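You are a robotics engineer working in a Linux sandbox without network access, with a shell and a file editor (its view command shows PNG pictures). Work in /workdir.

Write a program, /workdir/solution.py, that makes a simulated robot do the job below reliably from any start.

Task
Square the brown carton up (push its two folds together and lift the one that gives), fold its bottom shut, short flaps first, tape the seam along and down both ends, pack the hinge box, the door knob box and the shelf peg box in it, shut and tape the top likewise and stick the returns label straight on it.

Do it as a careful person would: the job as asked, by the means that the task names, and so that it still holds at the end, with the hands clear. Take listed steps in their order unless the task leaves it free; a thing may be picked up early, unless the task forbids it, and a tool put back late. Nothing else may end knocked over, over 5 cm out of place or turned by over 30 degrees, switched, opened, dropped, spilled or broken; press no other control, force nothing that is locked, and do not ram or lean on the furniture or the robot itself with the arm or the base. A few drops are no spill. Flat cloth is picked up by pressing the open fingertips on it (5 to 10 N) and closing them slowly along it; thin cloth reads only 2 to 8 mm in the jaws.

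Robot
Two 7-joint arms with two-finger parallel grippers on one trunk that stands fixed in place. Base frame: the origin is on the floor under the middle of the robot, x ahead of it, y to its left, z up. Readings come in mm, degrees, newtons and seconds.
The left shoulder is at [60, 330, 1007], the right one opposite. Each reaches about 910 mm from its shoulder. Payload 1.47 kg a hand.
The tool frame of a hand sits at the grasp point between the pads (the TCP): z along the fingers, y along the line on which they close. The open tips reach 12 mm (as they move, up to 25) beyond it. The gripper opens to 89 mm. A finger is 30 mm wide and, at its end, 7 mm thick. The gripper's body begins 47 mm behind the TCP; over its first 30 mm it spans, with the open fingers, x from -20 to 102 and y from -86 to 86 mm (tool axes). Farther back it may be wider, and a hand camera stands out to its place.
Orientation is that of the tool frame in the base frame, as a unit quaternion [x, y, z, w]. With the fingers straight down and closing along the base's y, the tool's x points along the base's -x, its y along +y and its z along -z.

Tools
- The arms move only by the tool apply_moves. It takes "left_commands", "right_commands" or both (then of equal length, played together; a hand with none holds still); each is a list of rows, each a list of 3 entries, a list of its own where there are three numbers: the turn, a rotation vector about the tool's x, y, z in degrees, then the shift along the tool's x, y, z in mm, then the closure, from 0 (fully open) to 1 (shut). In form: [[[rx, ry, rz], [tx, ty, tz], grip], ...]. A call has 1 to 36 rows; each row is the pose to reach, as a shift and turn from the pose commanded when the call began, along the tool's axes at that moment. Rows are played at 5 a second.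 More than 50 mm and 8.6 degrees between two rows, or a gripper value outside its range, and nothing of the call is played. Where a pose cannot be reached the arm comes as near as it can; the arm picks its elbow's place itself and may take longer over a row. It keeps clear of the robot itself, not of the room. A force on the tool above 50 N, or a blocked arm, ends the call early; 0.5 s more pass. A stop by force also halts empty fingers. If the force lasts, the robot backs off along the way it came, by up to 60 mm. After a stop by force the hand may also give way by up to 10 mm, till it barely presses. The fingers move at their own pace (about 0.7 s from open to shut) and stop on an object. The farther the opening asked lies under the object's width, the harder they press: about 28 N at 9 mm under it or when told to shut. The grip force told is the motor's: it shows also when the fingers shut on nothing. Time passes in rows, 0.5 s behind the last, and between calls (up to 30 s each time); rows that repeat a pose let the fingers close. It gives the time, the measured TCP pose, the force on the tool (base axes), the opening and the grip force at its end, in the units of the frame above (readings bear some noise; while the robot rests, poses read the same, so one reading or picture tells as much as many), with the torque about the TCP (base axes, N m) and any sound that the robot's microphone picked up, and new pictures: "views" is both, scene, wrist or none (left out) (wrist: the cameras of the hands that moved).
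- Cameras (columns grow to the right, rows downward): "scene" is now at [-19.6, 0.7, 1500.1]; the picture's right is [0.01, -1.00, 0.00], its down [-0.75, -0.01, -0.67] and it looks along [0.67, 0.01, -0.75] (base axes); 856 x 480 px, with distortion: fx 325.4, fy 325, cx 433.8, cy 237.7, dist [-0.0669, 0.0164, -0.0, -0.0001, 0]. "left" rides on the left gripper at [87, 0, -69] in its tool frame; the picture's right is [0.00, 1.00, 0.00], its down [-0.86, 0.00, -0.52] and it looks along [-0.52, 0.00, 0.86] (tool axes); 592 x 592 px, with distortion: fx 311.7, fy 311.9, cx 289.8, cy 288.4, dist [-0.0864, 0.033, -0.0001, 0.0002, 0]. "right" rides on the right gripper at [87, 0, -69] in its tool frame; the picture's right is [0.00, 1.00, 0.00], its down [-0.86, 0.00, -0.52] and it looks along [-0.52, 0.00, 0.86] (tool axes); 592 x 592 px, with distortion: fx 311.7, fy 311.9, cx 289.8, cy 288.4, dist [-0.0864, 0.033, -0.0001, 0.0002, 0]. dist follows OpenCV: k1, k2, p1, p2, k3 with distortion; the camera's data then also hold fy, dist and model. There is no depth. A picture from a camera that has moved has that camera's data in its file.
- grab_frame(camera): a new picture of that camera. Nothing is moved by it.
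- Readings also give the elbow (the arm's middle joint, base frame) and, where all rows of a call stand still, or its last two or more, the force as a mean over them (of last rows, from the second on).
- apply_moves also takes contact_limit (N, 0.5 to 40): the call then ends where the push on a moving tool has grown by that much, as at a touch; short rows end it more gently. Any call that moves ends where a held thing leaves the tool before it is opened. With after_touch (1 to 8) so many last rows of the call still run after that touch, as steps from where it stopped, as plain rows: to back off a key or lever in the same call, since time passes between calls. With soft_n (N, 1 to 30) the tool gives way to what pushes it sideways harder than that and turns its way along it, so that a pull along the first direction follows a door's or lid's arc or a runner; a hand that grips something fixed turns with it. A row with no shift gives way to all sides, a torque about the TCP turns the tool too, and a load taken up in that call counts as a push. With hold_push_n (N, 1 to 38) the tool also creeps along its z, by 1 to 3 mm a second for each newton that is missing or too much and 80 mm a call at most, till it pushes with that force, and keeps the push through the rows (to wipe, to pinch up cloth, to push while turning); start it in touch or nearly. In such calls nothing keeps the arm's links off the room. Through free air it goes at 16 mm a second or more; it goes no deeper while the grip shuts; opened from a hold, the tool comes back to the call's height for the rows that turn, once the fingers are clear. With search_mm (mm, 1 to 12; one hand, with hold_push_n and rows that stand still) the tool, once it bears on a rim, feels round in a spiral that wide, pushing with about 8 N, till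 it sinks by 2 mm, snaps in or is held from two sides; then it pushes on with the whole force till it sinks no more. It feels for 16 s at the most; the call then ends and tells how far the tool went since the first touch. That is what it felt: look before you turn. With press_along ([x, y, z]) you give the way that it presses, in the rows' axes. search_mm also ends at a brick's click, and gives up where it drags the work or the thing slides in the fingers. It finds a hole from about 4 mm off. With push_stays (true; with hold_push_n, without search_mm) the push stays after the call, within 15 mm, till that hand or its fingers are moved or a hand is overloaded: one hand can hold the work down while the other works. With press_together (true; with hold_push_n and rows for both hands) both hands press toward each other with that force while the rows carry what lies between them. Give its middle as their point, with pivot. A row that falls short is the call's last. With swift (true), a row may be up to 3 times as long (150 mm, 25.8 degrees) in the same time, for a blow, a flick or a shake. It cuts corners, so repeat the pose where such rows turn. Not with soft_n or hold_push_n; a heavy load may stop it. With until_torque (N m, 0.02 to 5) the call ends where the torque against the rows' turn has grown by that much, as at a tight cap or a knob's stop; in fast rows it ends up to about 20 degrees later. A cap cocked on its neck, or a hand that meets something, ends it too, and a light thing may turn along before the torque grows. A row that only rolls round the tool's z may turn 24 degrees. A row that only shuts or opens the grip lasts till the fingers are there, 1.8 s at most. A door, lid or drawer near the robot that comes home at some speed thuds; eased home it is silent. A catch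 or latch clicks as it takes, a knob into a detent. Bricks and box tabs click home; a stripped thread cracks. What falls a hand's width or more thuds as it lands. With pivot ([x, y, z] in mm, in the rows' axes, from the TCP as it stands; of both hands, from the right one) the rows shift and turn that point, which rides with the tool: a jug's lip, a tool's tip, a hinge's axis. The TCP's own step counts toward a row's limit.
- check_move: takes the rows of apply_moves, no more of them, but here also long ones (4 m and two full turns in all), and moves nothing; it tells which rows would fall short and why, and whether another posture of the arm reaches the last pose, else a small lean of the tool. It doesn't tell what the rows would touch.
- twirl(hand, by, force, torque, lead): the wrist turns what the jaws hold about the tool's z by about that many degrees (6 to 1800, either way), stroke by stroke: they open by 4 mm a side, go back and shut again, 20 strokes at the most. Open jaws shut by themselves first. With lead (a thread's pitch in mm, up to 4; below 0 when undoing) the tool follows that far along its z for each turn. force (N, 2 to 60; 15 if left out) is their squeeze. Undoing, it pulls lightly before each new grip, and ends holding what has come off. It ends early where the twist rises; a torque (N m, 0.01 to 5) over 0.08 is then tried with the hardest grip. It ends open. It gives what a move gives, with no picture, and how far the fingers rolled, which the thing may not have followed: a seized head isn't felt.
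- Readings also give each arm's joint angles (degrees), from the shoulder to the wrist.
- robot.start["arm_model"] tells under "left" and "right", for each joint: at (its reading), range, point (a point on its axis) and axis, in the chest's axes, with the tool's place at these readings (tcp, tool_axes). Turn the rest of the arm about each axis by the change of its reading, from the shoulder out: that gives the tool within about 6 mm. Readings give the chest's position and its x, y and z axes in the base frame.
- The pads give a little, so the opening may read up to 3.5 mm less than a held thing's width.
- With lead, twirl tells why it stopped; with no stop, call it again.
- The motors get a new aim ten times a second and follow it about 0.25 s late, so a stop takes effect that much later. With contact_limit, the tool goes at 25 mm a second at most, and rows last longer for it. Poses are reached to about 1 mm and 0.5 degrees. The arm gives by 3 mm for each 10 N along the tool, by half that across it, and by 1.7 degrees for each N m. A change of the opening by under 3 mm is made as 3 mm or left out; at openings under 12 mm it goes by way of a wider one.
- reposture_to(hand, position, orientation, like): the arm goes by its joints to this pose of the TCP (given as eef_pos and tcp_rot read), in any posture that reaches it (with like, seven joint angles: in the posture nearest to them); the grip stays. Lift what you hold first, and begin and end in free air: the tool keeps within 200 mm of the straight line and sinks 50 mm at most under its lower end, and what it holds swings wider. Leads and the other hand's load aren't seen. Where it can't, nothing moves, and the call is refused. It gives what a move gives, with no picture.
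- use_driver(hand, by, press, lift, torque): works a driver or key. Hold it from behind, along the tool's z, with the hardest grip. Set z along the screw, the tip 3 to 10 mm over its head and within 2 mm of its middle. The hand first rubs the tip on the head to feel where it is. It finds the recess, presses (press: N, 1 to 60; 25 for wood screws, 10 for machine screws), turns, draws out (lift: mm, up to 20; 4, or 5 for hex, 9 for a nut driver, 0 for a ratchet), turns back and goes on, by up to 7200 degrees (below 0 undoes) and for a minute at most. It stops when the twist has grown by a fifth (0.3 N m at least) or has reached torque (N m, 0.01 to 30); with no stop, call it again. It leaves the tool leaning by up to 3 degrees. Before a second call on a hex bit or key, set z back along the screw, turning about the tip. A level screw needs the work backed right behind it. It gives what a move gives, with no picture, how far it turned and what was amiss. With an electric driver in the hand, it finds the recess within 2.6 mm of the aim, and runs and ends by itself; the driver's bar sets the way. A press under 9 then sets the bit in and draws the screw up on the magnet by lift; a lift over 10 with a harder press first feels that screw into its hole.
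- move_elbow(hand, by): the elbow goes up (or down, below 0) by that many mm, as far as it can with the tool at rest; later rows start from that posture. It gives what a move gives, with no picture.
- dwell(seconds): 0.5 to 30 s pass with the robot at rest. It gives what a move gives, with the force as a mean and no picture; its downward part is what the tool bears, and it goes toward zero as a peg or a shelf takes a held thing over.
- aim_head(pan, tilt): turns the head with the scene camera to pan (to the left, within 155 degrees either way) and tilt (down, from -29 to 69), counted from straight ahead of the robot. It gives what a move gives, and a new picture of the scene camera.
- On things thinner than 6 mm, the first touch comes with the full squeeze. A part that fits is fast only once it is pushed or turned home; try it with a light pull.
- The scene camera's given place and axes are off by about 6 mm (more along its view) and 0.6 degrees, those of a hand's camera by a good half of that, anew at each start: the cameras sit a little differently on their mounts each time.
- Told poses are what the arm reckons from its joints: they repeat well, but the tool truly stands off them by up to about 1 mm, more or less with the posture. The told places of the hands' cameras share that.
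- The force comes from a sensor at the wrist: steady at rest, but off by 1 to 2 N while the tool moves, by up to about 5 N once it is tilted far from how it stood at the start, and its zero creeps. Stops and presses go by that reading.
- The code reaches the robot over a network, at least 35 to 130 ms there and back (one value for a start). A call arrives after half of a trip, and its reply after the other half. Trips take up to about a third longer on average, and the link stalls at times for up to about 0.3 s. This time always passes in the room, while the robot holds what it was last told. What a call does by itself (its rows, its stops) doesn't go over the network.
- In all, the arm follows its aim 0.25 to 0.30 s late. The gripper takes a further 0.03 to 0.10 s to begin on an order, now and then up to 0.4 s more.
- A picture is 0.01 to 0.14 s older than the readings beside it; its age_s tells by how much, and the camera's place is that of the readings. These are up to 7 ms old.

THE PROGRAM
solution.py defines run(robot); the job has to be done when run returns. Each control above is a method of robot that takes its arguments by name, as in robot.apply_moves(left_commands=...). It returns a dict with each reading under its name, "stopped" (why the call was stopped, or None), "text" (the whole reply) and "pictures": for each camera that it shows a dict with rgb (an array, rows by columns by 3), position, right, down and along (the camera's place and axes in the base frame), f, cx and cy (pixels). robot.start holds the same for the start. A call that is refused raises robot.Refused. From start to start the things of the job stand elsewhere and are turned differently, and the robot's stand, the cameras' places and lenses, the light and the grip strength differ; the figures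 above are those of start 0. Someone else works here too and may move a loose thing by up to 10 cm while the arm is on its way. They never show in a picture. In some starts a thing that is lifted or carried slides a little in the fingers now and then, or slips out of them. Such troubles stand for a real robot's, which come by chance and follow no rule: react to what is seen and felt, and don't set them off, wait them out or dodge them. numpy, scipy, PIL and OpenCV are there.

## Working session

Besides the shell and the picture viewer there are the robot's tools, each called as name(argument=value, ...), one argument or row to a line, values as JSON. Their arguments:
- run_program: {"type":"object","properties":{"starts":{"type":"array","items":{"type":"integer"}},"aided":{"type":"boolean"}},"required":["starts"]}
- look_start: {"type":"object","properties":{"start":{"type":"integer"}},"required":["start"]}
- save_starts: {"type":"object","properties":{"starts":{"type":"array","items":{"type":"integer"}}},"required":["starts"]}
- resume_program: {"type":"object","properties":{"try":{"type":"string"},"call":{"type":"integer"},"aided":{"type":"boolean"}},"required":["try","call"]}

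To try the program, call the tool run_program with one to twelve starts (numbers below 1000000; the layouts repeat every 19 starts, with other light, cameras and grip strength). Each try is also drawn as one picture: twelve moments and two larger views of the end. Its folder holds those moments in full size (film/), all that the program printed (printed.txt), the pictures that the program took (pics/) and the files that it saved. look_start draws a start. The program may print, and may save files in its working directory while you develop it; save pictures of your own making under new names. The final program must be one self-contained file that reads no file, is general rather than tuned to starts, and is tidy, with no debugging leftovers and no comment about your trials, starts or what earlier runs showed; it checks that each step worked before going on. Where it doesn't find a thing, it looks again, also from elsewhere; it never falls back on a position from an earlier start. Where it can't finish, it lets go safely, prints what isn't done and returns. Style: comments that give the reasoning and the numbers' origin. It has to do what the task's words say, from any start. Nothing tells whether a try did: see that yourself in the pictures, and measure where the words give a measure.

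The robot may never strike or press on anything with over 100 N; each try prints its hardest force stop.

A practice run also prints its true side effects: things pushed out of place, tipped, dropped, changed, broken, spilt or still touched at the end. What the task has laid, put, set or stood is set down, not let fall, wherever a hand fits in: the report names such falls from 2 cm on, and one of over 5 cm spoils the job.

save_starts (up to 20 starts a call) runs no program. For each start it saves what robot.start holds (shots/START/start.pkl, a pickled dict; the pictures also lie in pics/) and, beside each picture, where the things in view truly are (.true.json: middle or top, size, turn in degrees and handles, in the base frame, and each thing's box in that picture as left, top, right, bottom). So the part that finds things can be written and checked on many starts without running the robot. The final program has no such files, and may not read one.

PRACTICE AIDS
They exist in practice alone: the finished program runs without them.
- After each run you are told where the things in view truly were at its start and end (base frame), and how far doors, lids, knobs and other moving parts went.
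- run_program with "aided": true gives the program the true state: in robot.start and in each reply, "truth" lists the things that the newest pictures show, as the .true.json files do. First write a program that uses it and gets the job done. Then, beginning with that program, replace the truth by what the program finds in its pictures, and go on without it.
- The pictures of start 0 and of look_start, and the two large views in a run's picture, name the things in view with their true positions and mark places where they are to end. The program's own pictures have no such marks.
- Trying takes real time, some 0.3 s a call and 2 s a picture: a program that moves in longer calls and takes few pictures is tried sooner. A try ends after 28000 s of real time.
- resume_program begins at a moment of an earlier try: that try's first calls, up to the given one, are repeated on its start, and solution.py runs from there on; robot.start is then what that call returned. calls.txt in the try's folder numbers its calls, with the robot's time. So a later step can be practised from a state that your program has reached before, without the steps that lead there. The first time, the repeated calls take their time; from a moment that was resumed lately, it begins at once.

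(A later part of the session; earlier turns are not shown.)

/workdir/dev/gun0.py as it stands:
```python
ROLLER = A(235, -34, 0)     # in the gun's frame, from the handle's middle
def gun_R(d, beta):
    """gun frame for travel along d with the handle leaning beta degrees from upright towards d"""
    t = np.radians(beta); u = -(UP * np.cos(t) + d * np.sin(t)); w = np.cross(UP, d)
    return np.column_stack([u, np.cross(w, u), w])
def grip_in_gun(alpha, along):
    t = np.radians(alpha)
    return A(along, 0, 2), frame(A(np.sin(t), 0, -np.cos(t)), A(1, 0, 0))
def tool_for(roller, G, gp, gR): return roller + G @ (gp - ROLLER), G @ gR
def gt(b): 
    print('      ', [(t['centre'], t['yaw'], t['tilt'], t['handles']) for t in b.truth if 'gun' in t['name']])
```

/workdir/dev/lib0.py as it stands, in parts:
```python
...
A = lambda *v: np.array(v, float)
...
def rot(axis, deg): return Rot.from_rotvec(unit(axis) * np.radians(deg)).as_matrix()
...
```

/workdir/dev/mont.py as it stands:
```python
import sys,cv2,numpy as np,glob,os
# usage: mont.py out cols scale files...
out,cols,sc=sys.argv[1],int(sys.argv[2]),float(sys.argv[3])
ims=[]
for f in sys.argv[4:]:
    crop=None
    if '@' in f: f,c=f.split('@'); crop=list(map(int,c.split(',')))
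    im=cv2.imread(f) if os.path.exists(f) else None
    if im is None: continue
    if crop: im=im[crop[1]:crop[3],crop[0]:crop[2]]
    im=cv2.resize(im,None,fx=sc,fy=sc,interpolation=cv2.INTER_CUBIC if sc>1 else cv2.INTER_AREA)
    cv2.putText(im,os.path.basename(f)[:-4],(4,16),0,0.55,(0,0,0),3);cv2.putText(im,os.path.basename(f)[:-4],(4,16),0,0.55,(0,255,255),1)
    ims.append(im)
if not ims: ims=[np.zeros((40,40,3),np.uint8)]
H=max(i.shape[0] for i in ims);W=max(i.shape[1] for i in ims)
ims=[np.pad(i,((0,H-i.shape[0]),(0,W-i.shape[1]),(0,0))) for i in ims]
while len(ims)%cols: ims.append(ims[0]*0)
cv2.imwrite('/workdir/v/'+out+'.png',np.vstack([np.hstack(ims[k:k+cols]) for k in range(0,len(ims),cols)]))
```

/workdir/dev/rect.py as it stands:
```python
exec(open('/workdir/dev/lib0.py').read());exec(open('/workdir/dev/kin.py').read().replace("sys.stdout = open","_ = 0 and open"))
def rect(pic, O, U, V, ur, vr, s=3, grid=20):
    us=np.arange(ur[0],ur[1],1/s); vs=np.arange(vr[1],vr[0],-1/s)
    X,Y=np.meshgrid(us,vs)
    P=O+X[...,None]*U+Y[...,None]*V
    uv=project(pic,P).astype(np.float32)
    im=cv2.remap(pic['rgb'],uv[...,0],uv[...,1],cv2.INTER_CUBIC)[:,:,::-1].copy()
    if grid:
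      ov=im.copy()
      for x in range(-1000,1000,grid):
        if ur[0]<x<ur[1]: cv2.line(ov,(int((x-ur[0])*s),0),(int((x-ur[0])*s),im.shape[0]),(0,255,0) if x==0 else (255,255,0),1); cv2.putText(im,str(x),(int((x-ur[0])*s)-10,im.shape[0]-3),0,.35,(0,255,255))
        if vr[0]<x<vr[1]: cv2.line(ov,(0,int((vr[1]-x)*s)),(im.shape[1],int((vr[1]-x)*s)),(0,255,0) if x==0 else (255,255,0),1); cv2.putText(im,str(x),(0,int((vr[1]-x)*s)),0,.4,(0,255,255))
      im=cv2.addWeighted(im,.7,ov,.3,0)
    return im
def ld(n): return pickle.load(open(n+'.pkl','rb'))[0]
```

```bash
mkdir -p /workdir/src; cd /workdir/src; cat > 01_core.py <<'E'
"""Make up a flat carton, pack three small boxes in it, tape it shut and label it.

Lengths are in mm, angles in degrees, forces in N, places in the base frame.
A pose is (position, orientation matrix); a waypoint may add the grip's closure.
"""
import cv2
import numpy as np
from scipy.optimize import least_squares
from scipy.spatial.transform import Rotation

LEFT, RIGHT = HANDS = ('left', 'right')
SIDE = {LEFT: 1, RIGHT: -1}
X, Y, UP = np.eye(3)


class Trouble(Exception):
    """A step did not work; the text says what was seen or felt."""


# ---------------------------------------------------------------- geometry

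def vec(*values):
    return np.array(values, float)


def norm(v):
    return np.linalg.norm(v, axis=-1)


def unit(v):
    return v / norm(v)[..., None]


def sin(degrees):
    return np.sin(np.radians(degrees))


def cos(degrees):
    return np.cos(np.radians(degrees))


def heading(yaw):
    return vec(cos(yaw), sin(yaw), 0)


def yaw_of(v):
    return np.degrees(np.arctan2(v[1], v[0]))


def wrap(degrees, period=360):
    return (degrees + period / 2) % period - period / 2


def at_height(p, z):
    return vec(p[0], p[1], z)


def turn(axis, degrees):
    return Rotation.from_rotvec(unit(axis) * np.radians(degrees)).as_matrix()


def rotvec(R):
    return Rotation.from_matrix(R).as_rotvec()


def angle_between(Ra, Rb):
    return np.degrees(norm(rotvec(Ra.T @ Rb)))


def frame(fingers, camera_side):
    """Tool orientation: fingers along one direction, the camera towards another."""
    z = unit(fingers)
    x = unit(camera_side - z * (camera_side @ z))
    return np.column_stack([x, np.cross(z, x), z])


def steps_between(a, b, step, swing):
    return max(1, int(np.ceil(max(norm(b[0] - a[0]) / step, angle_between(a[1], b[1]) / swing))))


def between(a, b, count):
    """The poses that lead from a to b in so many even steps."""
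    r = rotvec(a[1].T @ b[1])
    return [(a[0] + (b[0] - a[0]) * t, a[1] @ Rotation.from_rotvec(r * t).as_matrix())
            for t in np.arange(1, count + 1) / count]


def shifted(pose, by):
    return (pose[0] + by, *pose[1:])

E
cat > 02_arm.py <<'E'

# ---------------------------------------------------------------- the arms

class Arm:
    """Foresees an arm's joints along a path, for many postures at once.

    The robot follows rows with the least joint motion, so a damped least-squares
    step per row tells beforehand whether a path would wind a joint into its limit
    or pass a singular posture, where the wrist may swing the wrong way round.
    """
    LEVER = 300     # mm that weigh as much as one radian; about a link's length

    def __init__(self, start, hand):
        model = start['arm_model'][hand]
        chest, axes = np.array(start['chest position']), np.array(start['chest axes'])
        self.side = SIDE[hand]
        self.zero = np.array(model['at'])
        self.low, self.high = np.array(model['range']).T
        self.points = chest + np.array(model['point']) @ axes
        self.axes = unit(np.array(model['axis']) @ axes)
        self.tcp = chest + np.array(model['tcp']) @ axes
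        self.tool = Rotation.from_matrix((np.array(model['tool_axes']) @ axes).T).as_matrix()
        self.shoulder = self.points[0]

    def forward(self, q):
        """Tool places, tool axes, Jacobians and joint places for the postures q."""
        R, t = np.tile(np.eye(3), (len(q), 1, 1)), np.zeros((len(q), 3))
        points, axes = [], []
        for point, axis, angle in zip(self.points, self.axes, np.radians(q - self.zero).T):
            points.append(R @ point + t)
            axes.append(R @ axis)
            R = R @ Rotation.from_rotvec(angle[:, None] * axis).as_matrix()
            t = points[-1] - R @ point
        points, axes, p = np.stack(points, 1), np.stack(axes, 1), R @ self.tcp + t
        J = np.concatenate([np.cross(axes, p[:, None] - points) / self.LEVER, axes], 2)
        return p, R @ self.tool, J.transpose(0, 2, 1), points

    def approach(self, q, pose, rounds, damping=1e-4):
        for _ in range(rounds):
            p, R, J, points = self.forward(q)
            error = np.hstack([(pose[0] - p) / self.LEVER, rotvec(pose[1] @ R.transpose(0, 2, 1))])
            JJ = J @ J.transpose(0, 2, 1)
            dq = J.transpose(0, 2, 1) @ np.linalg.solve(JJ + damping * np.eye(6), error[..., None])
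            dq = np.degrees(dq[..., 0])
            dq /= np.maximum(1, np.abs(dq).max(1, keepdims=True) / 20)
            q = np.clip(q + dq, self.low, self.high)
        return q, norm(error) * self.LEVER, JJ, points

    def follow(self, q, start, way):
        """The postures at the way's end, and the worst strain met on it (0 is easy)."""
        worst = np.zeros(len(q))
        for a, b in zip([start, *way], way):
            for pose in between(a, b, steps_between(a, b, 40, 8)):
                q, miss, JJ, points = self.approach(q, pose, 3)
                room = np.minimum(q - self.low, self.high - q).min(1)
                agility = np.sqrt(np.abs(np.linalg.eigvalsh(JJ)[:, 0]))
                elbow = points[:, 3] - self.shoulder
                strain = (np.maximum(0, miss - 1) * 2 + np.maximum(0, 15 - room) / 5
                          + np.maximum(0, 0.16 - agility) * 20
                          # the elbow belongs up and out, off the bench and the head
                          + np.maximum(0, 60 - elbow[:, 2]) / 40
                          + np.maximum(0, -90 - self.side * elbow[:, 1]) / 30)
                worst = np.maximum(worst, strain)
        return q, worst

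    def postures(self, pose):
        """A spread of the postures that reach a pose, the upper arm not thrown backward."""
        spread = np.random.default_rng(0).uniform(-1, 1, (240, 7))
        seeds = vec(0, 30, 0, 90, 0, 20, 0) + spread * vec(70, 30, 70, 40, 110, 70, 170)
        q, miss, _, _ = self.approach(seeds, pose, 30, 2e-3)
        return q[miss < 1]

E
cat > ../dev/o2.py <<'E'
import pickle,glob,time,sys
for f in sorted(glob.glob('/workdir/src/0*.py')): exec(open(f).read())
np.set_printoptions(precision=1, suppress=True, linewidth=200)
START=pickle.load(open('/workdir/shots/0/start.pkl','rb')); ARM={h:Arm(START,h) for h in HANDS}
E
cat > /tmp/c.py <<'E'
exec(open('/workdir/dev/o2.py').read()); A=vec
exec(open('/workdir/dev/gun0.py').read())
gp,gR=A(35.3,0,0),grip_in_gun(47,35)[1]
a=ARM[RIGHT]
for H in (A(573,-589,749),A(523,-489,749),A(523,-689,749),A(623,-639,749)):
  Gm=turn(UP,10); p0,R0=H+Gm@gp,Gm@gR
  t=time.time(); Q=a.postures((p0,R0)); print(H,len(Q),time.time()-t)
  for c,yaw in ((A(600,-120,825),-35),(A(600,-120,899),-35),(A(590,-200,825),-35),(A(590,-200,899),-35)):
    e=heading(yaw); d=-e
    at=lambda s,z,beta:tool_for(c+e*s+UP*z,gun_R(d,beta),gp,gR)
    way=[(p0+UP*280,R0)]+[at(*w) for w in ((190,90,30),(150,20,15),(140,-45,8),(116,-45,8),(116,-3,8),(90,3,20),(50,3,25),(0,4,30),(-50,4,40),(-114,4,48),(-131,-10,52),(-122,-45,52),(-235,0,52),(-235,80,45))]
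    t=time.time(); Qe,w=a.follow(Q,(p0,R0),way); o=np.argsort(w)
    print('   ',c,w[o[[0,3,10,30]]],Q[o[0]].round(0),a.follow(Q[o[:1]],(p0,R0),way[:8])[0].round(0),Qe[o[0]].round(0),round(time.time()-t,1))
E
python3 /tmp/c.py
```

```text
[ 573. -589.  749.] 208 0.025575637817382812
    [ 600. -120.  825.] [2.4 2.4 2.4 3.7] [ -10.   38.  -22.  114.  110.   39. -133.] [[ 29.  -3.  -3. 131.  48.   5.  95.]] [ -7. -61.  69. 142.  31.  23. 154.] 0.2
    [ 600. -120.  899.] [0.9 1.  1.1 2.1] [ -24.   36.   -6.  113.  107.   32. -136.] [[  5.  -9.  17. 126.  32.  16. 110.]] [ -4. -57.  59. 135.  19.  30. 156.] 0.2
    [ 590. -200.  825.] [1.2 1.6 1.8 2.2] [   8.   46.  -44.  115.  117.   52. -127.] [[ 61. -14. -44. 138.  35.   6.  95.]] [  0. -77.  63. 154.  52.  32. 134.] 0.2
    [ 590. -200.  899.] [0.  0.  0.2 1.4] [ -22.   37.   -8.  113.  107.   33. -136.] [[  4. -15.   8. 130.  43.  23.  94.]] [ -0. -73.  51. 146.  37.  37. 137.] 0.2
[ 523. -489.  749.] 207 0.02462482452392578
    [ 600. -120.  825.] [2.4 2.4 2.4 4.3] [  94.  -63. -115.  141.   24.  -30.  -89.] [[ 31.  -3.  -5. 131.  47.   5.  95.]] [ -6. -61.  69. 142.  30.  22. 155.] 0.2
    [ 600. -120.  899.] [0.9 1.  1.1 2.5] [   2.   28.  -24.  131.  126.   37. -145.] [[  3.  -9.  19. 126.  33.  17. 110.]] [ -5. -58.  59. 135.  21.  31. 155.] 0.2
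    [ 590. -200.  825.] [1.6 1.8 1.8 3.1] [ 117.  -44. -150.  139.  -34.  -33.  -22.] [[ 68. -16. -52. 139.  23.   4. 104.]] [  5. -70.  60. 155.  39.  26. 143.] 0.2
    [ 590. -200.  899.] [0.  0.  0.1 1.2] [   7.   29.  -29.  132.  126.   39. -143.] [[  5. -15.   7. 130.  42.  23.  94.]] [  0. -72.  51. 146.  36.  37. 138.] 0.2
[ 523. -689.  749.] 201 0.02401423454284668
    [ 600. -120.  825.] [2.4 2.4 2.4 4. ] [ -19.   43.  -29.  109.  101.   51. -131.] [[ 32.  -3.  -6. 131.  47.   5.  95.]] [ -6. -60.  69. 142.  29.  22. 155.] 0.1
    [ 600. -120.  899.] [0.9 1.  1.1 2. ] [ -33.   39.  -11.  109.   95.   41. -133.] [[  4.  -9.  18. 126.  33.  17. 110.]] [ -5. -57.  59. 135.  20.  31. 155.] 0.1
    [ 590. -200.  825.] [1.2 1.5 1.8 2.1] [  85.  -62. -126.  117.   -6.    2.  -72.] [[ 63. -14. -47. 139.  32.   5.  97.]] [  1. -75.  62. 154.  48.  30. 137.] 0.1
    [ 590. -200.  899.] [0.  0.  0.1 1.9] [ -33.   39.  -11.  109.   95.   41. -133.] [[  1. -15.  11. 130.  44.  23.  93.]] [ -1. -73.  51. 146.  38.  38. 136.] 0.1
[ 623. -639.  749.] 204 0.02379131317138672
    [ 600. -120.  825.] [2.4 2.4 2.4 3.1] [ -21.   46.  -13.   98.   99.   36. -124.] [[ 32.  -3.  -6. 131.  47.   5.  95.]] [ -6. -60.  69. 142.  29.  22. 155.] 0.2
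    [ 600. -120.  899.] [0.9 0.9 1.  1.6] [ -38.   46.    8.   98.   89.   25. -125.] [[  5.  -9.  16. 126.  32.  16. 110.]] [ -4. -57.  59. 135.  19.  30. 157.] 0.2
    [ 590. -200.  825.] [1.4 1.8 1.8 1.9] [ 101.  -67. -131.  104.  -35.    0.  -37.] [[ 65. -15. -49. 139.  29.   5. 100.]] [  3. -73.  61. 155.  45.  28. 139.] 0.2
    [ 590. -200.  899.] [0.  0.  0.  1.5] [ -39.   46.   10.   98.   88.   24. -125.] [[ -2. -15.  14. 130.  46.  24.  92.]] [ -2. -75.  51. 145.  41.  39. 134.] 0.2
```

```bash
cat > /tmp/c.py <<'E'
exec(open('/workdir/dev/o2.py').read()); A=vec
exec(open('/workdir/dev/gun0.py').read())
a=ARM[RIGHT]
H=A(573,-589,749)
for alpha in (47,38):
 gp,gR=A(35.3,0,0),grip_in_gun(alpha,35)[1]
 Gm=turn(UP,10); p0,R0=H+Gm@gp,Gm@gR
 Q=a.postures((p0,R0))
 for W in ((600,-190),(630,-190),(630,-230),(600,-230)):
  s=''
  for yaw in (-20,-28,-35,-45,-55):
   for z in (825,899):
    c=A(*W,z)
    e=heading(yaw); d=-e
    at=lambda s,z,beta:tool_for(c+e*s+UP*z,gun_R(d,beta),gp,gR)
    way=[(p0+UP*280,R0)]+[at(*w) for w in ((190,90,30),(150,20,15),(140,-45,8),(116,-45,8),(116,-3,8),(90,3,20),(50,3,25),(0,4,30),(-50,4,40),(-114,4,48),(-131,-10,52),(-122,-45,52),(-200,0,52),(-180,90,45),(-100,60,45),(0,60,30),(150,60,20))]+[(p0+UP*280,R0),(p0,R0)]
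    Qe,w=a.follow(Q,(p0,R0),way); o=np.argsort(w)
    s+=f' {w[o[0]]:.1f}/{(w<w[o[0]]+1.5).sum()}'
   s+=' |'
  print(alpha,W,s)
E
python3 /tmp/c.py
```

```text
47 (600, -190)  46.6/2 2.2/24 | 3.3/1 0.7/32 | 1.3/4 0.0/28 | 3.0/28 1.8/31 | 5.1/25 4.1/17 |
47 (630, -190)  20.7/1 1.1/31 | 56.1/5 0.2/20 | 6.2/1 0.1/27 | 3.6/21 2.4/27 | 5.6/27 4.6/10 |
47 (630, -230)  16.2/2 2.4/34 | 11.8/1 1.4/39 | 4.5/1 0.0/24 | 3.1/21 1.8/33 | 4.7/19 4.0/16 |
47 (600, -230)  54.0/56 5.2/23 | 5.9/1 1.2/25 | 2.6/1 0.2/25 | 2.5/16 1.1/35 | 4.2/32 3.5/23 |
38 (600, -190)  1.7/11 2.8/24 | 0.9/15 1.6/14 | 1.1/14 0.6/2 | 3.6/3 1.5/23 | 5.7/2 3.5/50 |
38 (630, -190)  1.5/11 1.2/25 | 1.3/24 1.2/18 | 1.2/2 0.3/3 | 4.4/2 1.9/17 | 5.0/19 4.0/45 |
38 (630, -230)  3.2/14 3.0/28 | 1.1/13 1.1/14 | 1.0/2 0.8/3 | 2.0/1 1.0/8 | 5.2/1 3.5/38 |
38 (600, -230)  423.1/1 82.8/16 | 1.3/9 1.9/18 | 1.6/18 1.8/8 | 1.4/1 0.6/10 | 65.2/19 2.9/68 |
```

```bash
cat > /tmp/c.py <<'E'
exec(open('/workdir/dev/o2.py').read()); A=vec
exec(open('/workdir/dev/gun0.py').read())
a=ARM[RIGHT]
def trace(q,start,way):
    T=[]
    for x,y in zip([start,*way],way):
        for pose in between(x,y,steps_between(x,y,20,4)):
            q,miss,JJ,P=a.approach(q,pose,3); T.append(np.c_[q,miss,np.sqrt(abs(np.linalg.eigvalsh(JJ)[:,0])),P[:,3]])
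    return np.array(T)
for alpha,W,yaw,z in ((47,(610,-190),-35,825),(47,(610,-190),-35,899),(38,(610,-190),-30,825),(38,(610,-190),-30,899),(55,(610,-190),-35,825),(55,(610,-190),-35,899)):
    gp,gR=A(35.3,0,0),grip_in_gun(alpha,35)[1]
    c=A(*W,z); e=heading(yaw); d=-e
    at=lambda s,z,beta:tool_for(c+e*s+UP*z,gun_R(d,beta),gp,gR)
    way=[at(*w) for w in ((140,-45,8),(116,-45,8),(116,-3,8),(90,3,20),(50,3,25),(0,4,30),(-50,4,40),(-114,4,48),(-131,-10,52),(-122,-45,52),(-200,0,52),(-180,90,45))]
    Q=a.postures(way[0]); Q=Q[(Q[:,1]>0)&(abs(Q[:,4])<120)]; el=a.forward(Q)[3][:,3]; Q=Q[np.argsort(el[:,1])]; el=a.forward(Q)[3][:,3]; Q=Q[np.unique((el[:,1]/18).astype(int),return_index=True)[1]]
    T=trace(Q,way[0],way[1:]); print(alpha,W,yaw,z)
    for i in range(len(Q)):
        t=T[:,i]
        if t[0,11]>1150: print('  ',t[0,:7].round(0),t[0,9:].round(0),'->',t[-1,:7].round(0),t[-1,9:].round(0),'miss %.0f sv %.2f room %.0f'%(t[:,7].max(),t[:,8].min(),np.minimum(t[:,:7]-a.low,a.high-t[:,:7]).min()))
E
python3 /tmp/c.py
```

```text
47 (610, -190) -35 825
   [-62.  53.  78. 103. -34.  32. 139.] [ 217. -519. 1175.] -> [-93.  13. 171. 135. 104. -52.  53.] [  68. -344. 1304.] miss 506 sv 0.04 room 0
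   [-60.  46.  72. 104. -20.  29. 130.] [ 214. -496. 1200.] -> [-93.  13. 171. 135. 104. -52.  53.] [  68. -344. 1304.] miss 504 sv 0.06 room 0
   [-58.  41.  68. 104.  -9.  27. 123.] [ 212. -478. 1216.] -> [-93.  13. 171. 135. 104. -52.  53.] [  68. -344. 1304.] miss 494 sv 0.09 room 0
   [-51.  33.  60. 104.   9.  27. 111.] [ 209. -444. 1238.] -> [-93.  13. 171. 135. 104. -52.  53.] [  68. -344. 1304.] miss 321 sv 0.10 room 0
   [-47.  30.  54. 104.  18.  28. 105.] [ 209. -427. 1246.] -> [-93.  13. 171. 135. 104. -52.  53.] [  68. -344. 1304.] miss 251 sv 0.03 room 0
   [-42.  27.  48. 103.  25.  30. 100.] [ 208. -410. 1252.] -> [ 13. -22.  54. 131. 128. -33.  34.] [ -30. -307. 1290.] miss 0 sv 0.15 room 33
   [-35.  24.  39. 103.  33.  32.  95.] [ 208. -392. 1258.] -> [  8. -25.  56. 130. 134. -31.  29.] [ -41. -300. 1286.] miss 0 sv 0.10 room 32
   [-26.  22.  29. 102.  39.  34.  91.] [ 208. -374. 1261.] -> [  4. -27.  58. 129. 140. -30.  23.] [ -51. -293. 1281.] miss 0 sv 0.06 room 24
   [-15.  21.  15. 101.  46.  37.  87.] [ 209. -354. 1264.] -> [  0. -29.  59. 128. 146. -28.  17.] [ -59. -286. 1276.] miss 1 sv 0.04 room 18
   [ -3.  20.   2. 101.  52.  40.  85.] [ 210. -336. 1264.] -> [ -1. -30.  59. 127. 148. -28.  15.] [ -62. -284. 1275.] miss 7 sv 0.02 room 16
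   [  7.  20. -10. 100.  57.  42.  82.] [ 211. -320. 1263.] -> [ 79. -12.  -2. 135. 105. -50.  52.] [  59. -342. 1304.] miss 1 sv 0.02 room 24
   [ 17.  22. -22. 100.  61.  45.  80.] [ 212. -305. 1262.] -> [ 56. -13.  19. 134. 109. -46.  49.] [  36. -336. 1304.] miss 0 sv 0.05 room 25
   [ 28.  24. -36.  99.  67.  49.  78.] [ 214. -283. 1257.] -> [ 32. -16.  40. 133. 116. -40.  44.] [   5. -324. 1299.] miss 0 sv 0.07 room 25
   [ 34.  26. -44.  99.  71.  52.  77.] [ 216. -268. 1253.] -> [ 22. -19.  47. 132. 121. -37.  41.] [ -10. -317. 1296.] miss 3 sv 0.08 room 23
   [ 40.  30. -53.  99.  76.  56.  76.] [ 219. -250. 1246.] -> [ 19. -20.  49. 132. 123. -36.  39.] [ -17. -314. 1294.] miss 15 sv 0.07 room 20
   [ 53.  50. -81.  98.  95.  76.  74.] [ 238. -177. 1190.] -> [ 166.   75. -117.  150.   69.   31.  113.] [-197. -218. 1107.] miss 0 sv 0.17 room 4
47 (610, -190) -35 899
   [-63.  49.  84.  96. -30.  41. 139.] [ 209. -508. 1193.] -> [-139.   43.  175.  147.  -44.   31.  175.] [ -64. -438. 1255.] miss 428 sv 0.14 room 0
   [-63.  45.  81.  97. -23.  39. 135.] [ 205. -496. 1207.] -> [-139.   43.  175.  147.  -44.   31.  175.] [ -64. -438. 1255.] miss 428 sv 0.14 room 0
   [-61.  40.  76.  97. -14.  37. 129.] [ 200. -479. 1223.] -> [-139.   43.  175.  147.  -44.   31.  175.] [ -64. -438. 1255.] miss 429 sv 0.14 room 0
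   [-58.  34.  70.  98.  -1.  37. 121.] [ 196. -454. 1241.] -> [-139.   43.  175.  147.  -44.   31.  175.] [ -64. -438. 1255.] miss 429 sv 0.15 room 0
   [-53.  28.  62.  98.  11.  37. 114.] [ 193. -428. 1255.] -> [-139.   43.  175.  147.  -44.   31.  175.] [ -64. -438. 1255.] miss 430 sv 0.12 room 0
   [-47.  24.  53.  97.  19.  38. 108.] [ 191. -408. 1262.] -> [-15. -71.  52. 143.  54.  37. 117.] [-188. -222. 1132.] miss 0 sv 0.12 room 26
   [-39.  21.  44.  97.  26.  40. 104.] [ 191. -391. 1267.] -> [ 25. -19.  39. 117. 135. -44.  18.] [  -6. -324. 1297.] miss 35 sv 0.09 room 27
   [-30.  19.  33.  96.  33.  42. 101.] [ 191. -374. 1271.] -> [-14. -70.  51. 143.  53.  36. 118.] [-187. -226. 1136.] miss 1 sv 0.10 room 25
   [-18.  17.  18.  96.  39.  44.  97.] [ 191. -355. 1273.] -> [-10. -66.  50. 144.  46.  32. 123.] [-184. -246. 1156.] miss 0 sv 0.18 room 21
   [-4. 16.  2. 95. 45. 46. 94.] [ 192. -338. 1274.] -> [ -5. -61.  48. 145.  35.  28. 130.] [-175. -272. 1180.] miss 0 sv 0.19 room 19
   [  8.  17. -13.  95.  50.  49.  92.] [ 193. -322. 1273.] -> [  1. -56.  44. 146.  23.  24. 139.] [-164. -298. 1200.] miss 0 sv 0.19 room 17
   [ 20.  18. -27.  94.  55.  52.  89.] [ 195. -306. 1271.] -> [  6. -53.  40. 147.  10.  23. 148.] [-151. -319. 1216.] miss 0 sv 0.20 room 14
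   [ 32.  21. -42.  94.  61.  56.  87.] [ 198. -285. 1267.] -> [ 12. -49.  35. 147.  -3.  23. 158.] [-136. -342. 1230.] miss 0 sv 0.20 room 2
   [ 39.  24. -52.  93.  65.  59.  85.] [ 201. -269. 1262.] -> [ 13. -49.  33. 147.  -6.  23. 160.] [-133. -346. 1233.] miss 7 sv 0.19 room 0
   [ 45.  28. -61.  93.  70.  63.  84.] [ 206. -251. 1254.] -> [ 13. -49.  33. 147.  -6.  23. 160.] [-133. -346. 1233.] miss 15 sv 0.13 room 0
   [ 54.  48. -87.  92.  91.  82.  81.] [ 232. -186. 1203.] -> [ 150.   89. -130.  141.   73.   56.  107.] [-173. -149. 1046.] miss 0 sv 0.32 room 12
   [ 53.  57. -96.  92. 101.  91.  82.] [ 247. -165. 1169.] -> [ 142.   98. -133.  140.   80.   67.  104.] [-149. -118. 1002.] miss 2 sv 0.35 room 0
38 (610, -190) -30 825
   [-62.  57.  77. 103. -19.  28. 120.] [ 223. -528. 1158.] -> [-95.  29. 173. 153.  89. -43.  62.] [  58. -425. 1289.] miss 43 sv 0.14 room 0
   [-62.  55.  76. 103. -16.  27. 118.] [ 223. -524. 1164.] -> [-95.  29. 173. 153.  89. -43.  62.] [  58. -425. 1289.] miss 39 sv 0.14 room 0
   [-57.  45.  69. 103.   7.  27. 102.] [ 220. -489. 1202.] -> [-92.  29. 170. 153.  88. -45.  62.] [  66. -427. 1288.] miss 0 sv 0.15 room 3
   [-56.  43.  67. 103.  13.  27.  99.] [ 219. -480. 1209.] -> [-83.  30. 163. 153.  87. -49.  61.] [  88. -430. 1286.] miss 0 sv 0.15 room 10
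   [-54.  39.  63. 103.  20.  28.  94.] [ 219. -467. 1218.] -> [-67.  33. 150. 152.  84. -57.  60.] [ 131. -434. 1277.] miss 0 sv 0.16 room 9
   [-48.  34.  55. 102.  32.  31.  86.] [ 219. -442. 1233.] -> [ 20. -49.  41. 164.  53.  -3. 110.] [-135. -365. 1229.] miss 26 sv 0.06 room 9
   [-44.  32.  50. 101.  38.  32.  83.] [ 219. -428. 1239.] -> [ 28. -36.  37. 148. 118. -16.  41.] [ -79. -368. 1268.] miss 0 sv 0.12 room 20
   [-38.  29.  42. 100.  45.  35.  79.] [ 219. -410. 1246.] -> [ 25. -37.  38. 146. 128. -15.  31.] [ -85. -361. 1265.] miss 0 sv 0.16 room 16
   [-31.  26.  33. 100.  51.  38.  76.] [ 220. -392. 1250.] -> [ 22. -38.  38. 144. 137. -14.  21.] [ -87. -356. 1264.] miss 0 sv 0.19 room 12
   [-22.  24.  22.  99.  57.  41.  73.] [ 220. -374. 1254.] -> [ 20. -38.  37. 142. 147. -13.   9.] [ -89. -352. 1264.] miss 0 sv 0.19 room 6
   [-12.  23.  10.  99.  62.  45.  71.] [ 222. -355. 1256.] -> [ 19. -38.  36. 141. 157. -13.  -2.] [ -91. -349. 1263.] miss 3 sv 0.17 room 0
   [-3. 23. -2. 98. 66. 48. 69.] [ 223. -339. 1256.] -> [ 19. -38.  36. 141. 157. -13.  -2.] [ -91. -349. 1263.] miss 20 sv 0.15 room 0
   [  8.  24. -15.  98.  71.  51.  68.] [ 225. -320. 1254.] -> [ 19. -38.  36. 141. 157. -13.  -2.] [ -91. -349. 1263.] miss 32 sv 0.14 room 0
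   [ 17.  25. -26.  97.  75.  55.  67.] [ 227. -303. 1252.] -> [ 19. -38.  36. 141. 157. -13.  -2.] [ -91. -349. 1263.] miss 41 sv 0.12 room 0
   [ 25.  27. -36.  97.  79.  59.  66.] [ 229. -286. 1248.] -> [ 19. -38.  36. 141. 157. -13.  -2.] [ -91. -349. 1263.] miss 46 sv 0.11 room 0
   [ 32.  30. -46.  97.  84.  63.  65.] [ 233. -268. 1241.] -> [ 19. -38.  36. 141. 157. -13.  -2.] [ -91. -349. 1263.] miss 48 sv 0.10 room 0
   [ 37.  34. -55.  97.  88.  67.  65.] [ 236. -249. 1232.] -> [ 19. -38.  36. 141. 157. -13.  -2.] [ -91. -349. 1263.] miss 50 sv 0.06 room 0
   [ 46.  45. -71.  97.  99.  79.  66.] [ 247. -207. 1203.] -> [ 175.   58. -151.  158.  146.  -36.   20.] [-143. -288. 1220.] miss 469 sv 0.07 room 0
   [ 50.  58. -85.  98. 111.  91.  68.] [ 262. -171. 1157.] -> [ 172.   77. -122.  159.   93.   32.   86.] [-211. -249. 1099.] miss 36 sv 0.21 room 0
38 (610, -190) -30 899
   [-63.  52.  82.  97. -16.  35. 122.] [ 213. -515. 1183.] -> [-138.   50.  175.  156.  -45.   15.  175.] [ -80. -462. 1234.] miss 378 sv 0.16 room 0
   [-60.  42.  74.  98.   3.  34. 110.] [ 206. -484. 1216.] -> [-88.  31. 168. 137. 104. -49.  38.] [  74. -438. 1284.] miss 327 sv 0.15 room 0
   [-57.  36.  68.  97.  15.  35. 103.] [ 203. -461. 1232.] -> [-88.  31. 168. 137. 104. -49.  38.] [  74. -438. 1284.] miss 263 sv 0.13 room 0
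   [-54.  32.  63.  97.  22.  37.  98.] [ 202. -446. 1242.] -> [-88.  31. 168. 137. 104. -49.  38.] [  74. -438. 1284.] miss 176 sv 0.12 room 0
   [-49.  29.  56.  96.  30.  39.  93.] [ 201. -427. 1251.] -> [ -4. -70.  45. 152.  70.  30.  96.] [-199. -275. 1143.] miss 0 sv 0.14 room 19
   [-43.  25.  48.  96.  37.  41.  90.] [ 201. -409. 1257.] -> [  3. -64.  42. 153.  62.  23. 101.] [-189. -308. 1169.] miss 1 sv 0.05 room 19
   [-36.  23.  38.  95.  44.  43.  86.] [ 201. -391. 1262.] -> [ 53. -31.  14. 133. 125. -33.  22.] [ -15. -407. 1284.] miss 0 sv 0.10 room 22
   [-26.  20.  26.  94.  50.  46.  83.] [ 202. -373. 1265.] -> [ 49. -31.  16. 133. 128. -32.  19.] [ -22. -403. 1284.] miss 0 sv 0.15 room 23
   [-15.  19.  13.  94.  55.  49.  81.] [ 203. -357. 1267.] -> [ 45. -32.  19. 132. 132. -30.  15.] [ -31. -398. 1282.] miss 0 sv 0.12 room 25
   [-2. 19. -3. 93. 60. 53. 79.] [ 205. -338. 1267.] -> [ 40. -33.  21. 131. 138. -28.   9.] [ -42. -390. 1280.] miss 0 sv 0.08 room 26
   [  9.  20. -17.  93.  65.  56.  77.] [ 207. -322. 1266.] -> [ 36. -33.  23. 130. 144. -27.   4.] [ -49. -384. 1279.] miss 1 sv 0.05 room 23
   [ 20.  22. -30.  93.  69.  59.  76.] [ 210. -304. 1263.] -> [ 85. -31.  -7. 137. 107. -46.  36.] [  57. -435. 1286.] miss 0 sv 0.06 room 12
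   [ 29.  24. -43.  92.  74.  63.  75.] [ 213. -286. 1258.] -> [ 70. -30.   3. 136. 114. -40.  32.] [  22. -424. 1287.] miss 0 sv 0.10 room 11
   [ 37.  28. -55.  92.  80.  68.  74.] [ 218. -264. 1250.] -> [ 59. -30.  11. 134. 120. -35.  26.] [  -3. -414. 1286.] miss 0 sv 0.12 room 11
   [ 48.  42. -77.  92.  95.  82.  73.] [ 236. -213. 1216.] -> [ 164.   81. -134.  151.   81.   45.   91.] [-203. -217. 1089.] miss 19 sv 0.25 room 0
   [ 49.  50. -85.  92. 102.  90.  74.] [ 248. -193. 1193.] -> [ 157.   89. -134.  151.   86.   55.   90.] [-193. -179. 1049.] miss 0 sv 0.31 room 2
   [ 49.  59. -94.  93. 111.  98.  76.] [ 262. -175. 1161.] -> [ 148.   98. -136.  151.   91.   67.   89.] [-170. -141. 1005.] miss 1 sv 0.27 room 0
55 (610, -190) -35 825
   [-59.  56.  81.  97. -46.  44. 149.] [ 230. -516. 1165.] -> [-124.   33.  175.  146.  -60.   42.  175.] [   3. -428. 1282.] miss 349 sv 0.14 room 0
   [-58.  49.  75.  98. -35.  40. 143.] [ 225. -497. 1190.] -> [-124.   33.  175.  146.  -60.   42.  175.] [   3. -428. 1282.] miss 348 sv 0.13 room 0
   [-54.  41.  68.  99. -21.  36. 135.] [ 219. -469. 1216.] -> [-124.   33.  175.  146.  -60.   42.  175.] [   3. -428. 1282.] miss 345 sv 0.11 room 0
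   [-51.  36.  61. 100. -11.  34. 128.] [ 217. -448. 1231.] -> [-124.   33.  175.  146.  -60.   42.  175.] [   3. -428. 1282.] miss 342 sv 0.11 room 0
   [-43.  30.  52. 100.   3.  34. 119.] [ 214. -419. 1246.] -> [-16. -74.  62. 146.  53.  37. 126.] [-191. -210. 1113.] miss 1 sv 0.04 room 27
   [-39.  27.  47. 100.   9.  34. 116.] [ 213. -407. 1250.] -> [-15. -73.  61. 146.  52.  36. 126.] [-191. -213. 1117.] miss 0 sv 0.09 room 26
   [-34.  25.  39. 100.  15.  35. 111.] [ 213. -391. 1255.] -> [-14. -70.  61. 147.  48.  34. 129.] [-189. -222. 1130.] miss 0 sv 0.15 room 25
   [-26.  23.  30.  99.  22.  36. 107.] [ 212. -374. 1259.] -> [-11. -66.  60. 148.  41.  30. 134.] [-183. -239. 1152.] miss 0 sv 0.17 room 22
   [-16.  21.  19.  99.  29.  38. 103.] [ 212. -357. 1261.] -> [ -7. -61.  57. 149.  30.  27. 142.] [-175. -258. 1176.] miss 0 sv 0.15 room 20
   [-5. 21.  6. 98. 36. 40. 99.] [ 212. -338. 1263.] -> [ -2. -55.  53. 150.  16.  24. 152.] [-161. -281. 1200.] miss 0 sv 0.15 room 9
   [ 6. 21. -7. 98. 42. 42. 95.] [ 213. -320. 1262.] -> [  2. -52.  50. 150.   6.  23. 159.] [-150. -296. 1215.] miss 7 sv 0.14 room 0
   [ 16.  22. -20.  97.  47.  45.  93.] [ 214. -303. 1260.] -> [  2. -52.  50. 150.   6.  23. 159.] [-150. -296. 1215.] miss 16 sv 0.14 room 0
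   [ 30.  25. -37.  96.  56.  49.  89.] [ 216. -276. 1255.] -> [  2. -52.  50. 150.   6.  23. 159.] [-150. -296. 1215.] miss 28 sv 0.11 room 0
   [ 34.  26. -42.  96.  58.  51.  88.] [ 217. -268. 1252.] -> [  2. -52.  50. 150.   6.  23. 159.] [-150. -296. 1215.] miss 40 sv 0.11 room 0
   [ 40.  29. -50.  95.  63.  54.  86.] [ 219. -251. 1246.] -> [  2. -52.  50. 150.   6.  23. 159.] [-150. -296. 1215.] miss 68 sv 0.10 room 0
   [ 45.  34. -59.  95.  69.  59.  84.] [ 222. -231. 1236.] -> [ 165.   73. -119.  147.   51.   36.  127.] [-191. -214. 1119.] miss 2 sv 0.04 room 5
   [ 55.  55. -85.  94.  91.  79.  81.] [ 243. -164. 1173.] -> [ 155.   89. -119.  144.   68.   51.  117.] [-187. -167. 1040.] miss 0 sv 0.29 room 8
55 (610, -190) -35 899
   [-59.  56.  90.  90. -47.  55. 150.] [ 230. -511. 1171.] -> [-124.   35.  175.  138.  -50.   49.  175.] [  -7. -437. 1277.] miss 212 sv 0.25 room 0
   [-59.  51.  86.  90. -40.  52. 147.] [ 224. -501. 1187.] -> [-124.   35.  175.  138.  -50.   49.  175.] [  -7. -437. 1277.] miss 212 sv 0.24 room 0
   [-58.  43.  78.  91. -28.  48. 141.] [ 215. -479. 1213.] -> [-124.   35.  175.  138.  -50.   49.  175.] [  -7. -437. 1277.] miss 211 sv 0.24 room 0
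   [-55.  36.  71.  92. -16.  45. 134.] [ 208. -454. 1233.] -> [-124.   35.  175.  138.  -50.   49.  175.] [  -7. -437. 1277.] miss 211 sv 0.21 room 0
   [-49.  29.  61.  92.  -3.  44. 126.] [ 203. -425. 1250.] -> [-21. -74.  52. 137.  48.  47. 123.] [-180. -192. 1117.] miss 8 sv 0.04 room 28
   [-44.  26.  54.  92.   4.  44. 122.] [ 201. -409. 1257.] -> [-20. -72.  52. 137.  46.  46. 125.] [-180. -200. 1126.] miss 0 sv 0.16 room 28
   [-37.  22.  44.  92.  12.  45. 117.] [ 199. -389. 1263.] -> [-16. -69.  52. 138.  40.  42. 129.] [-179. -218. 1144.] miss 0 sv 0.23 room 26
   [-28.  20.  33.  92.  19.  46. 113.] [ 198. -372. 1267.] -> [-12. -64.  51. 139.  32.  39. 134.] [-175. -239. 1165.] miss 0 sv 0.26 room 24
   [-19.  19.  21.  91.  24.  47. 109.] [ 198. -357. 1269.] -> [ -7. -59.  48. 140.  23.  36. 141.] [-167. -263. 1187.] miss 0 sv 0.26 room 22
   [ -6.  18.   6.  91.  31.  49. 106.] [ 198. -339. 1270.] -> [  0. -53.  44. 140.   9.  34. 151.] [-152. -294. 1213.] miss 0 sv 0.25 room 11
   [  7.  18. -10.  90.  37.  51. 103.] [ 199. -321. 1270.] -> [  7. -48.  39. 140.  -4.  34. 161.] [-135. -321. 1232.] miss 6 sv 0.25 room 0
   [ 19.  19. -24.  90.  42.  53. 100.] [ 201. -305. 1268.] -> [  7. -48.  39. 140.  -4.  34. 161.] [-135. -321. 1232.] miss 19 sv 0.24 room 0
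   [ 32.  22. -41.  89.  50.  57.  96.] [ 204. -281. 1263.] -> [  7. -48.  39. 140.  -4.  34. 161.] [-135. -321. 1232.] miss 31 sv 0.23 room 0
   [ 37.  25. -49.  89.  54.  59.  95.] [ 206. -268. 1259.] -> [  7. -48.  39. 140.  -4.  34. 161.] [-135. -321. 1232.] miss 43 sv 0.20 room 0
   [ 44.  29. -60.  88.  61.  64.  92.] [ 210. -247. 1250.] -> [ 159.   73. -128.  137.   47.   47.  124.] [-180. -196. 1121.] miss 9 sv 0.04 room 8
   [ 49.  35. -70.  88.  68.  69.  90.] [ 217. -226. 1238.] -> [ 156.   78. -128.  136.   52.   50.  120.] [-178. -178. 1101.] miss 0 sv 0.24 room 10
   [ 53.  52. -90.  87.  87.  85.  87.] [ 241. -177. 1187.] -> [ 142.   93. -132.  135.   68.   67.  111.] [-150. -120. 1027.] miss 0 sv 0.31 room 6
   [ 52.  60. -97.  87.  95.  92.  87.] [ 253. -165. 1162.] -> [ 139.   97. -134.  134.   71.   72.  110.] [-137. -107. 1008.] miss 7 sv 0.33 room 0
```

```bash
cd /workdir; python3 dev/mont.py a 4 0.9 $(for s in $(seq 19 37); do echo $(ls runs/02[45]_start$s/S.png)@170,100,610,330; done)
```

```text
(no output)
```

View /workdir/v/a.png

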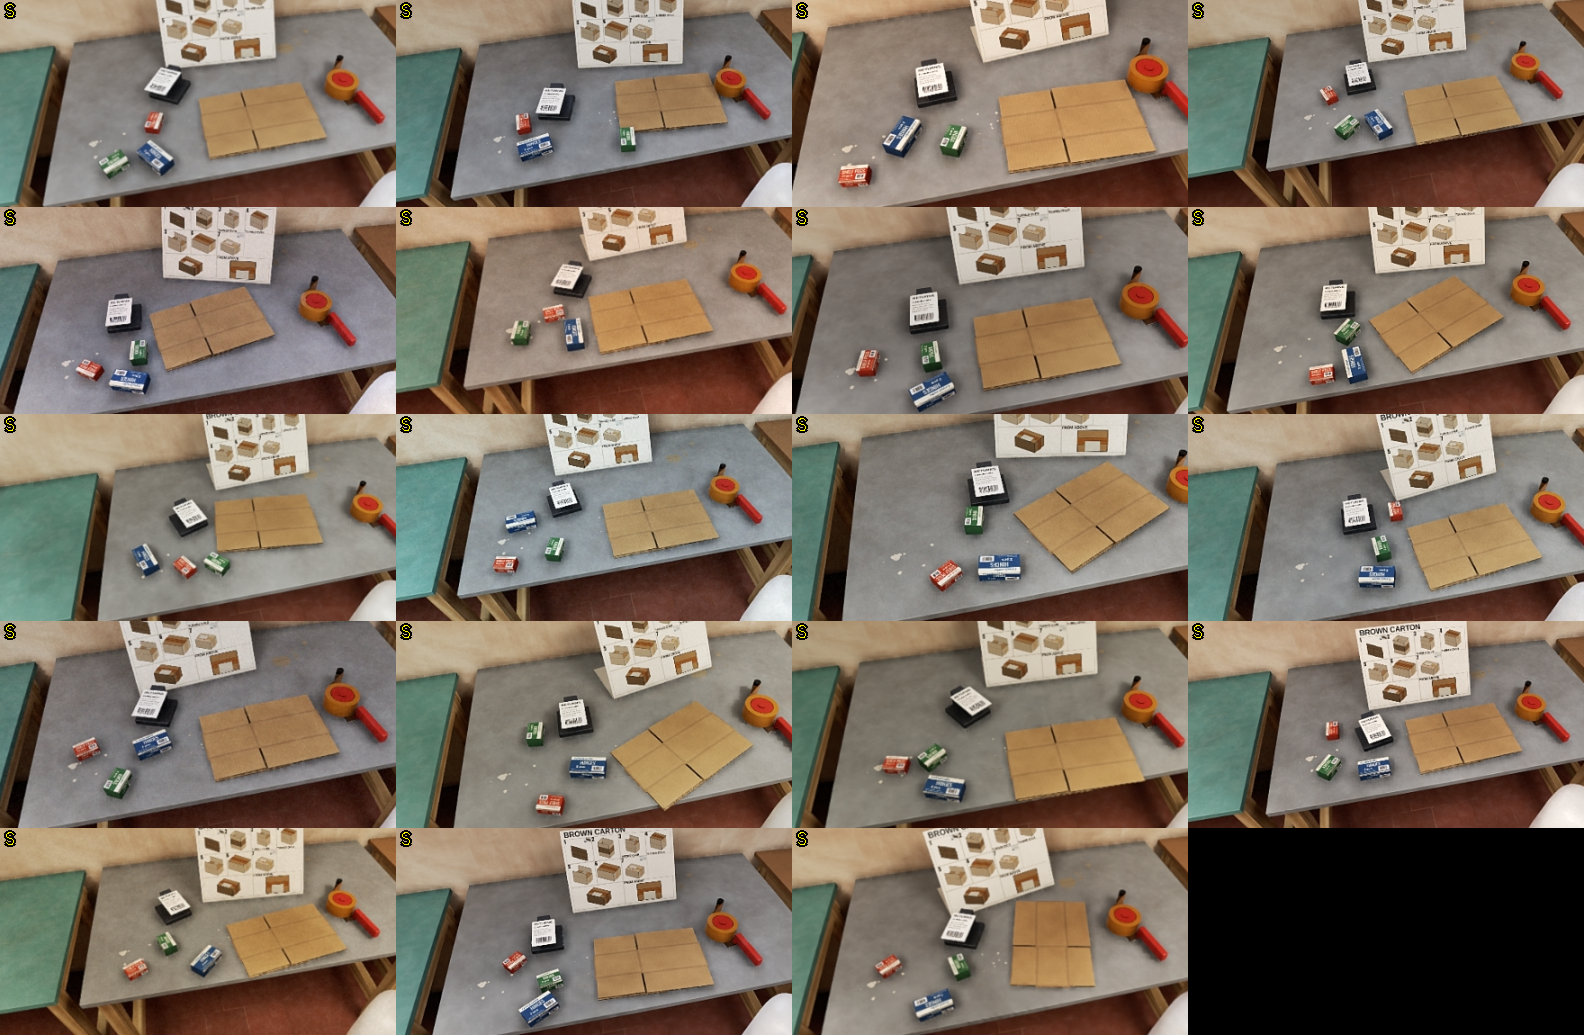

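```bash
cd /workdir; python3 dev/mont.py a 3 0.88 runs/024_start19/L0.png runs/024_start23/L1.png runs/025_start35/L2.png runs/024_start19/R0.png runs/024_start27/R1.png runs/046_start0/003_left.png
```

```text
(no output)
```

View /workdir/v/a.png

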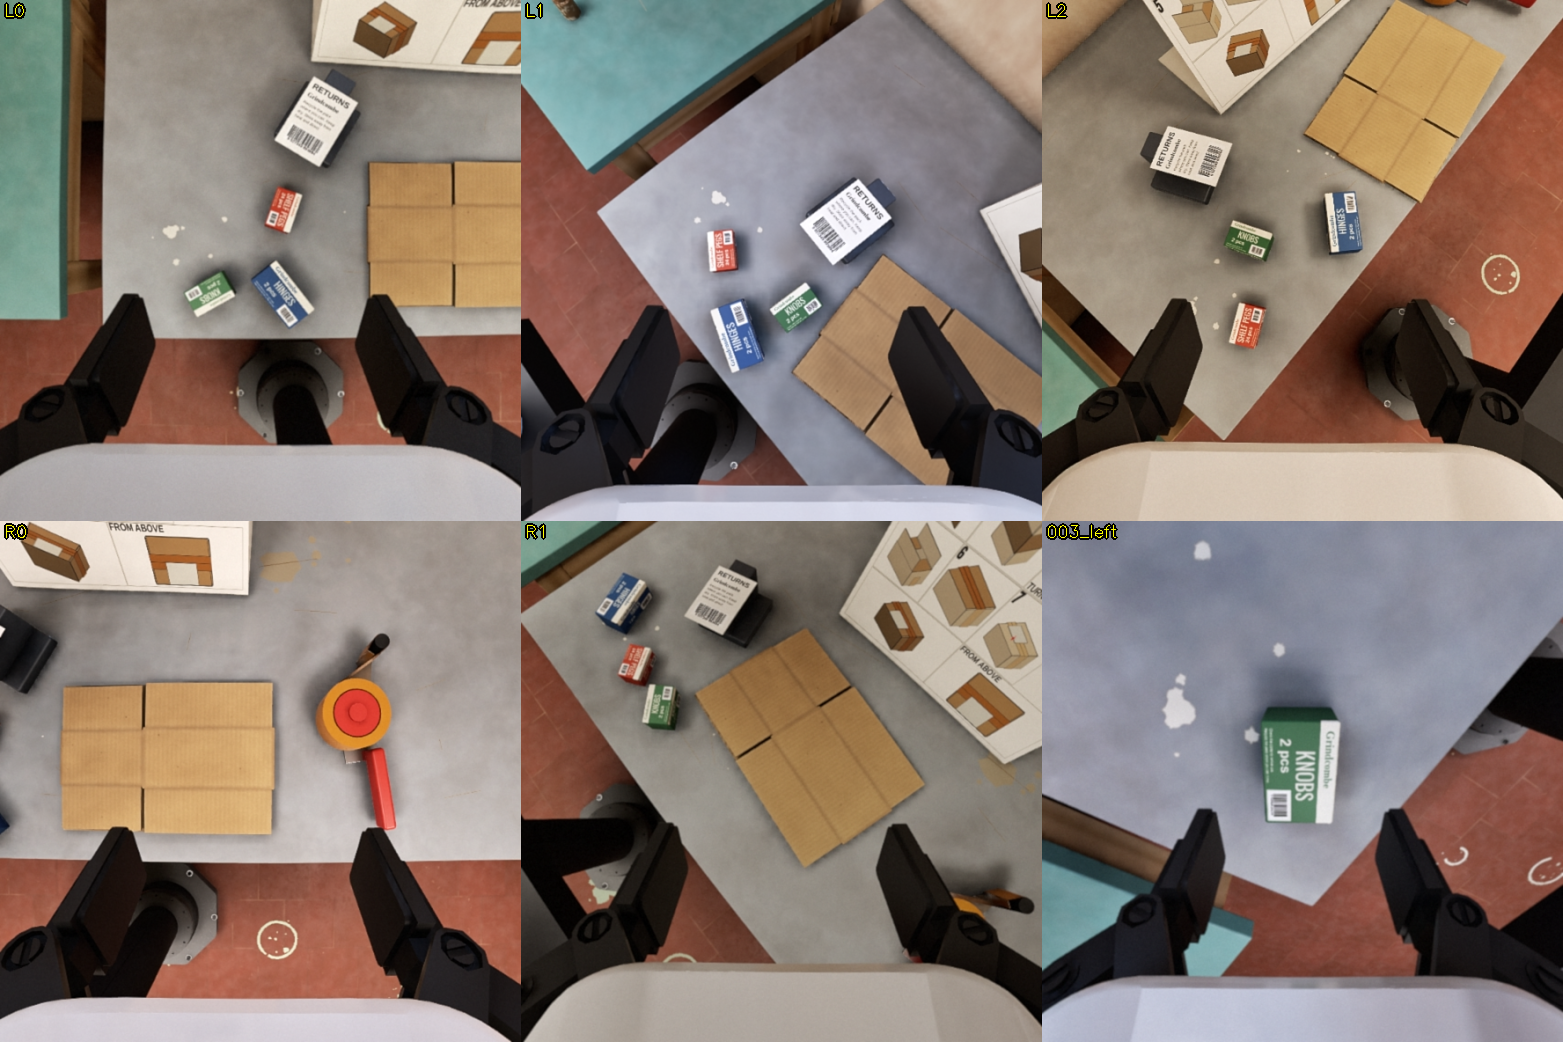

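```bash
cd /workdir/dev; cat > /tmp/c.py <<'E'
exec(open('/workdir/dev/off.py').read())
ims=[]
for f in ('024_start19/R0','024_start23/R0'):
    pic,T=pickle.load(open(f'/workdir/runs/{f}.pkl','rb')); t=[t for t in T if 'gun' in t['name']][0]; print(t)
    u=rot(UP,10)@A(1,0,0); v=np.cross(UP,u); H=A(*t['centre'])-93.4*u-17*v
    for z in (760,776): H[2]=z; ims.append(rect(pic,H,u,v,(-90,270),(-70,90),2.1))
cv2.imwrite('/workdir/v/a.png',np.vstack([np.hstack(ims[:2]),np.hstack(ims[2:])]))
pic,T=pickle.load(open(f'/workdir/runs/024_start19/R0.pkl','rb'))
for t in T:
    if 'carton' in t['name']: print(t['name'][13:],t.get('centre'),t.get('size'),t.get('yaw'),t.get('tilt'),t.get('foot_top_z'))
E
python3 /tmp/c.py
```

```text
{'name': 'red tape gun', 'centre': [662.0, -556.0, 749.0], 'size': [307.0, 125.0, 58.0], 'yaw': 10.0, 'tilt': 0, 'foot_top_z': [720.0, 778.0], 'handles': [[573.0, -589.0, 749.0]]}
{'name': 'red tape gun', 'centre': [612.0, -456.0, 749.0], 'size': [307.0, 125.0, 58.0], 'yaw': 10.0, 'tilt': 0, 'foot_top_z': [720.0, 778.0], 'handles': [[523.0, -489.0, 749.0]]}
 [629.0, -155.0, 722.0] [220.0, 101.0, 4.0] -90.0 0 [720.0, 723.0]
inside None [208.0, 138.0] -90.0 None None
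back bottom flap [539.0, -305.0, 731.0] None None None None
back wall [628.0, -305.0, 731.0] None None None None
back top flap [717.0, -305.0, 731.0] None None None None
front bottom flap [540.0, -155.0, 722.0] None None None None
left bottom flap [544.0, -120.0, 728.0] None None None None
left wall [629.0, -120.0, 728.0] None None None None
```

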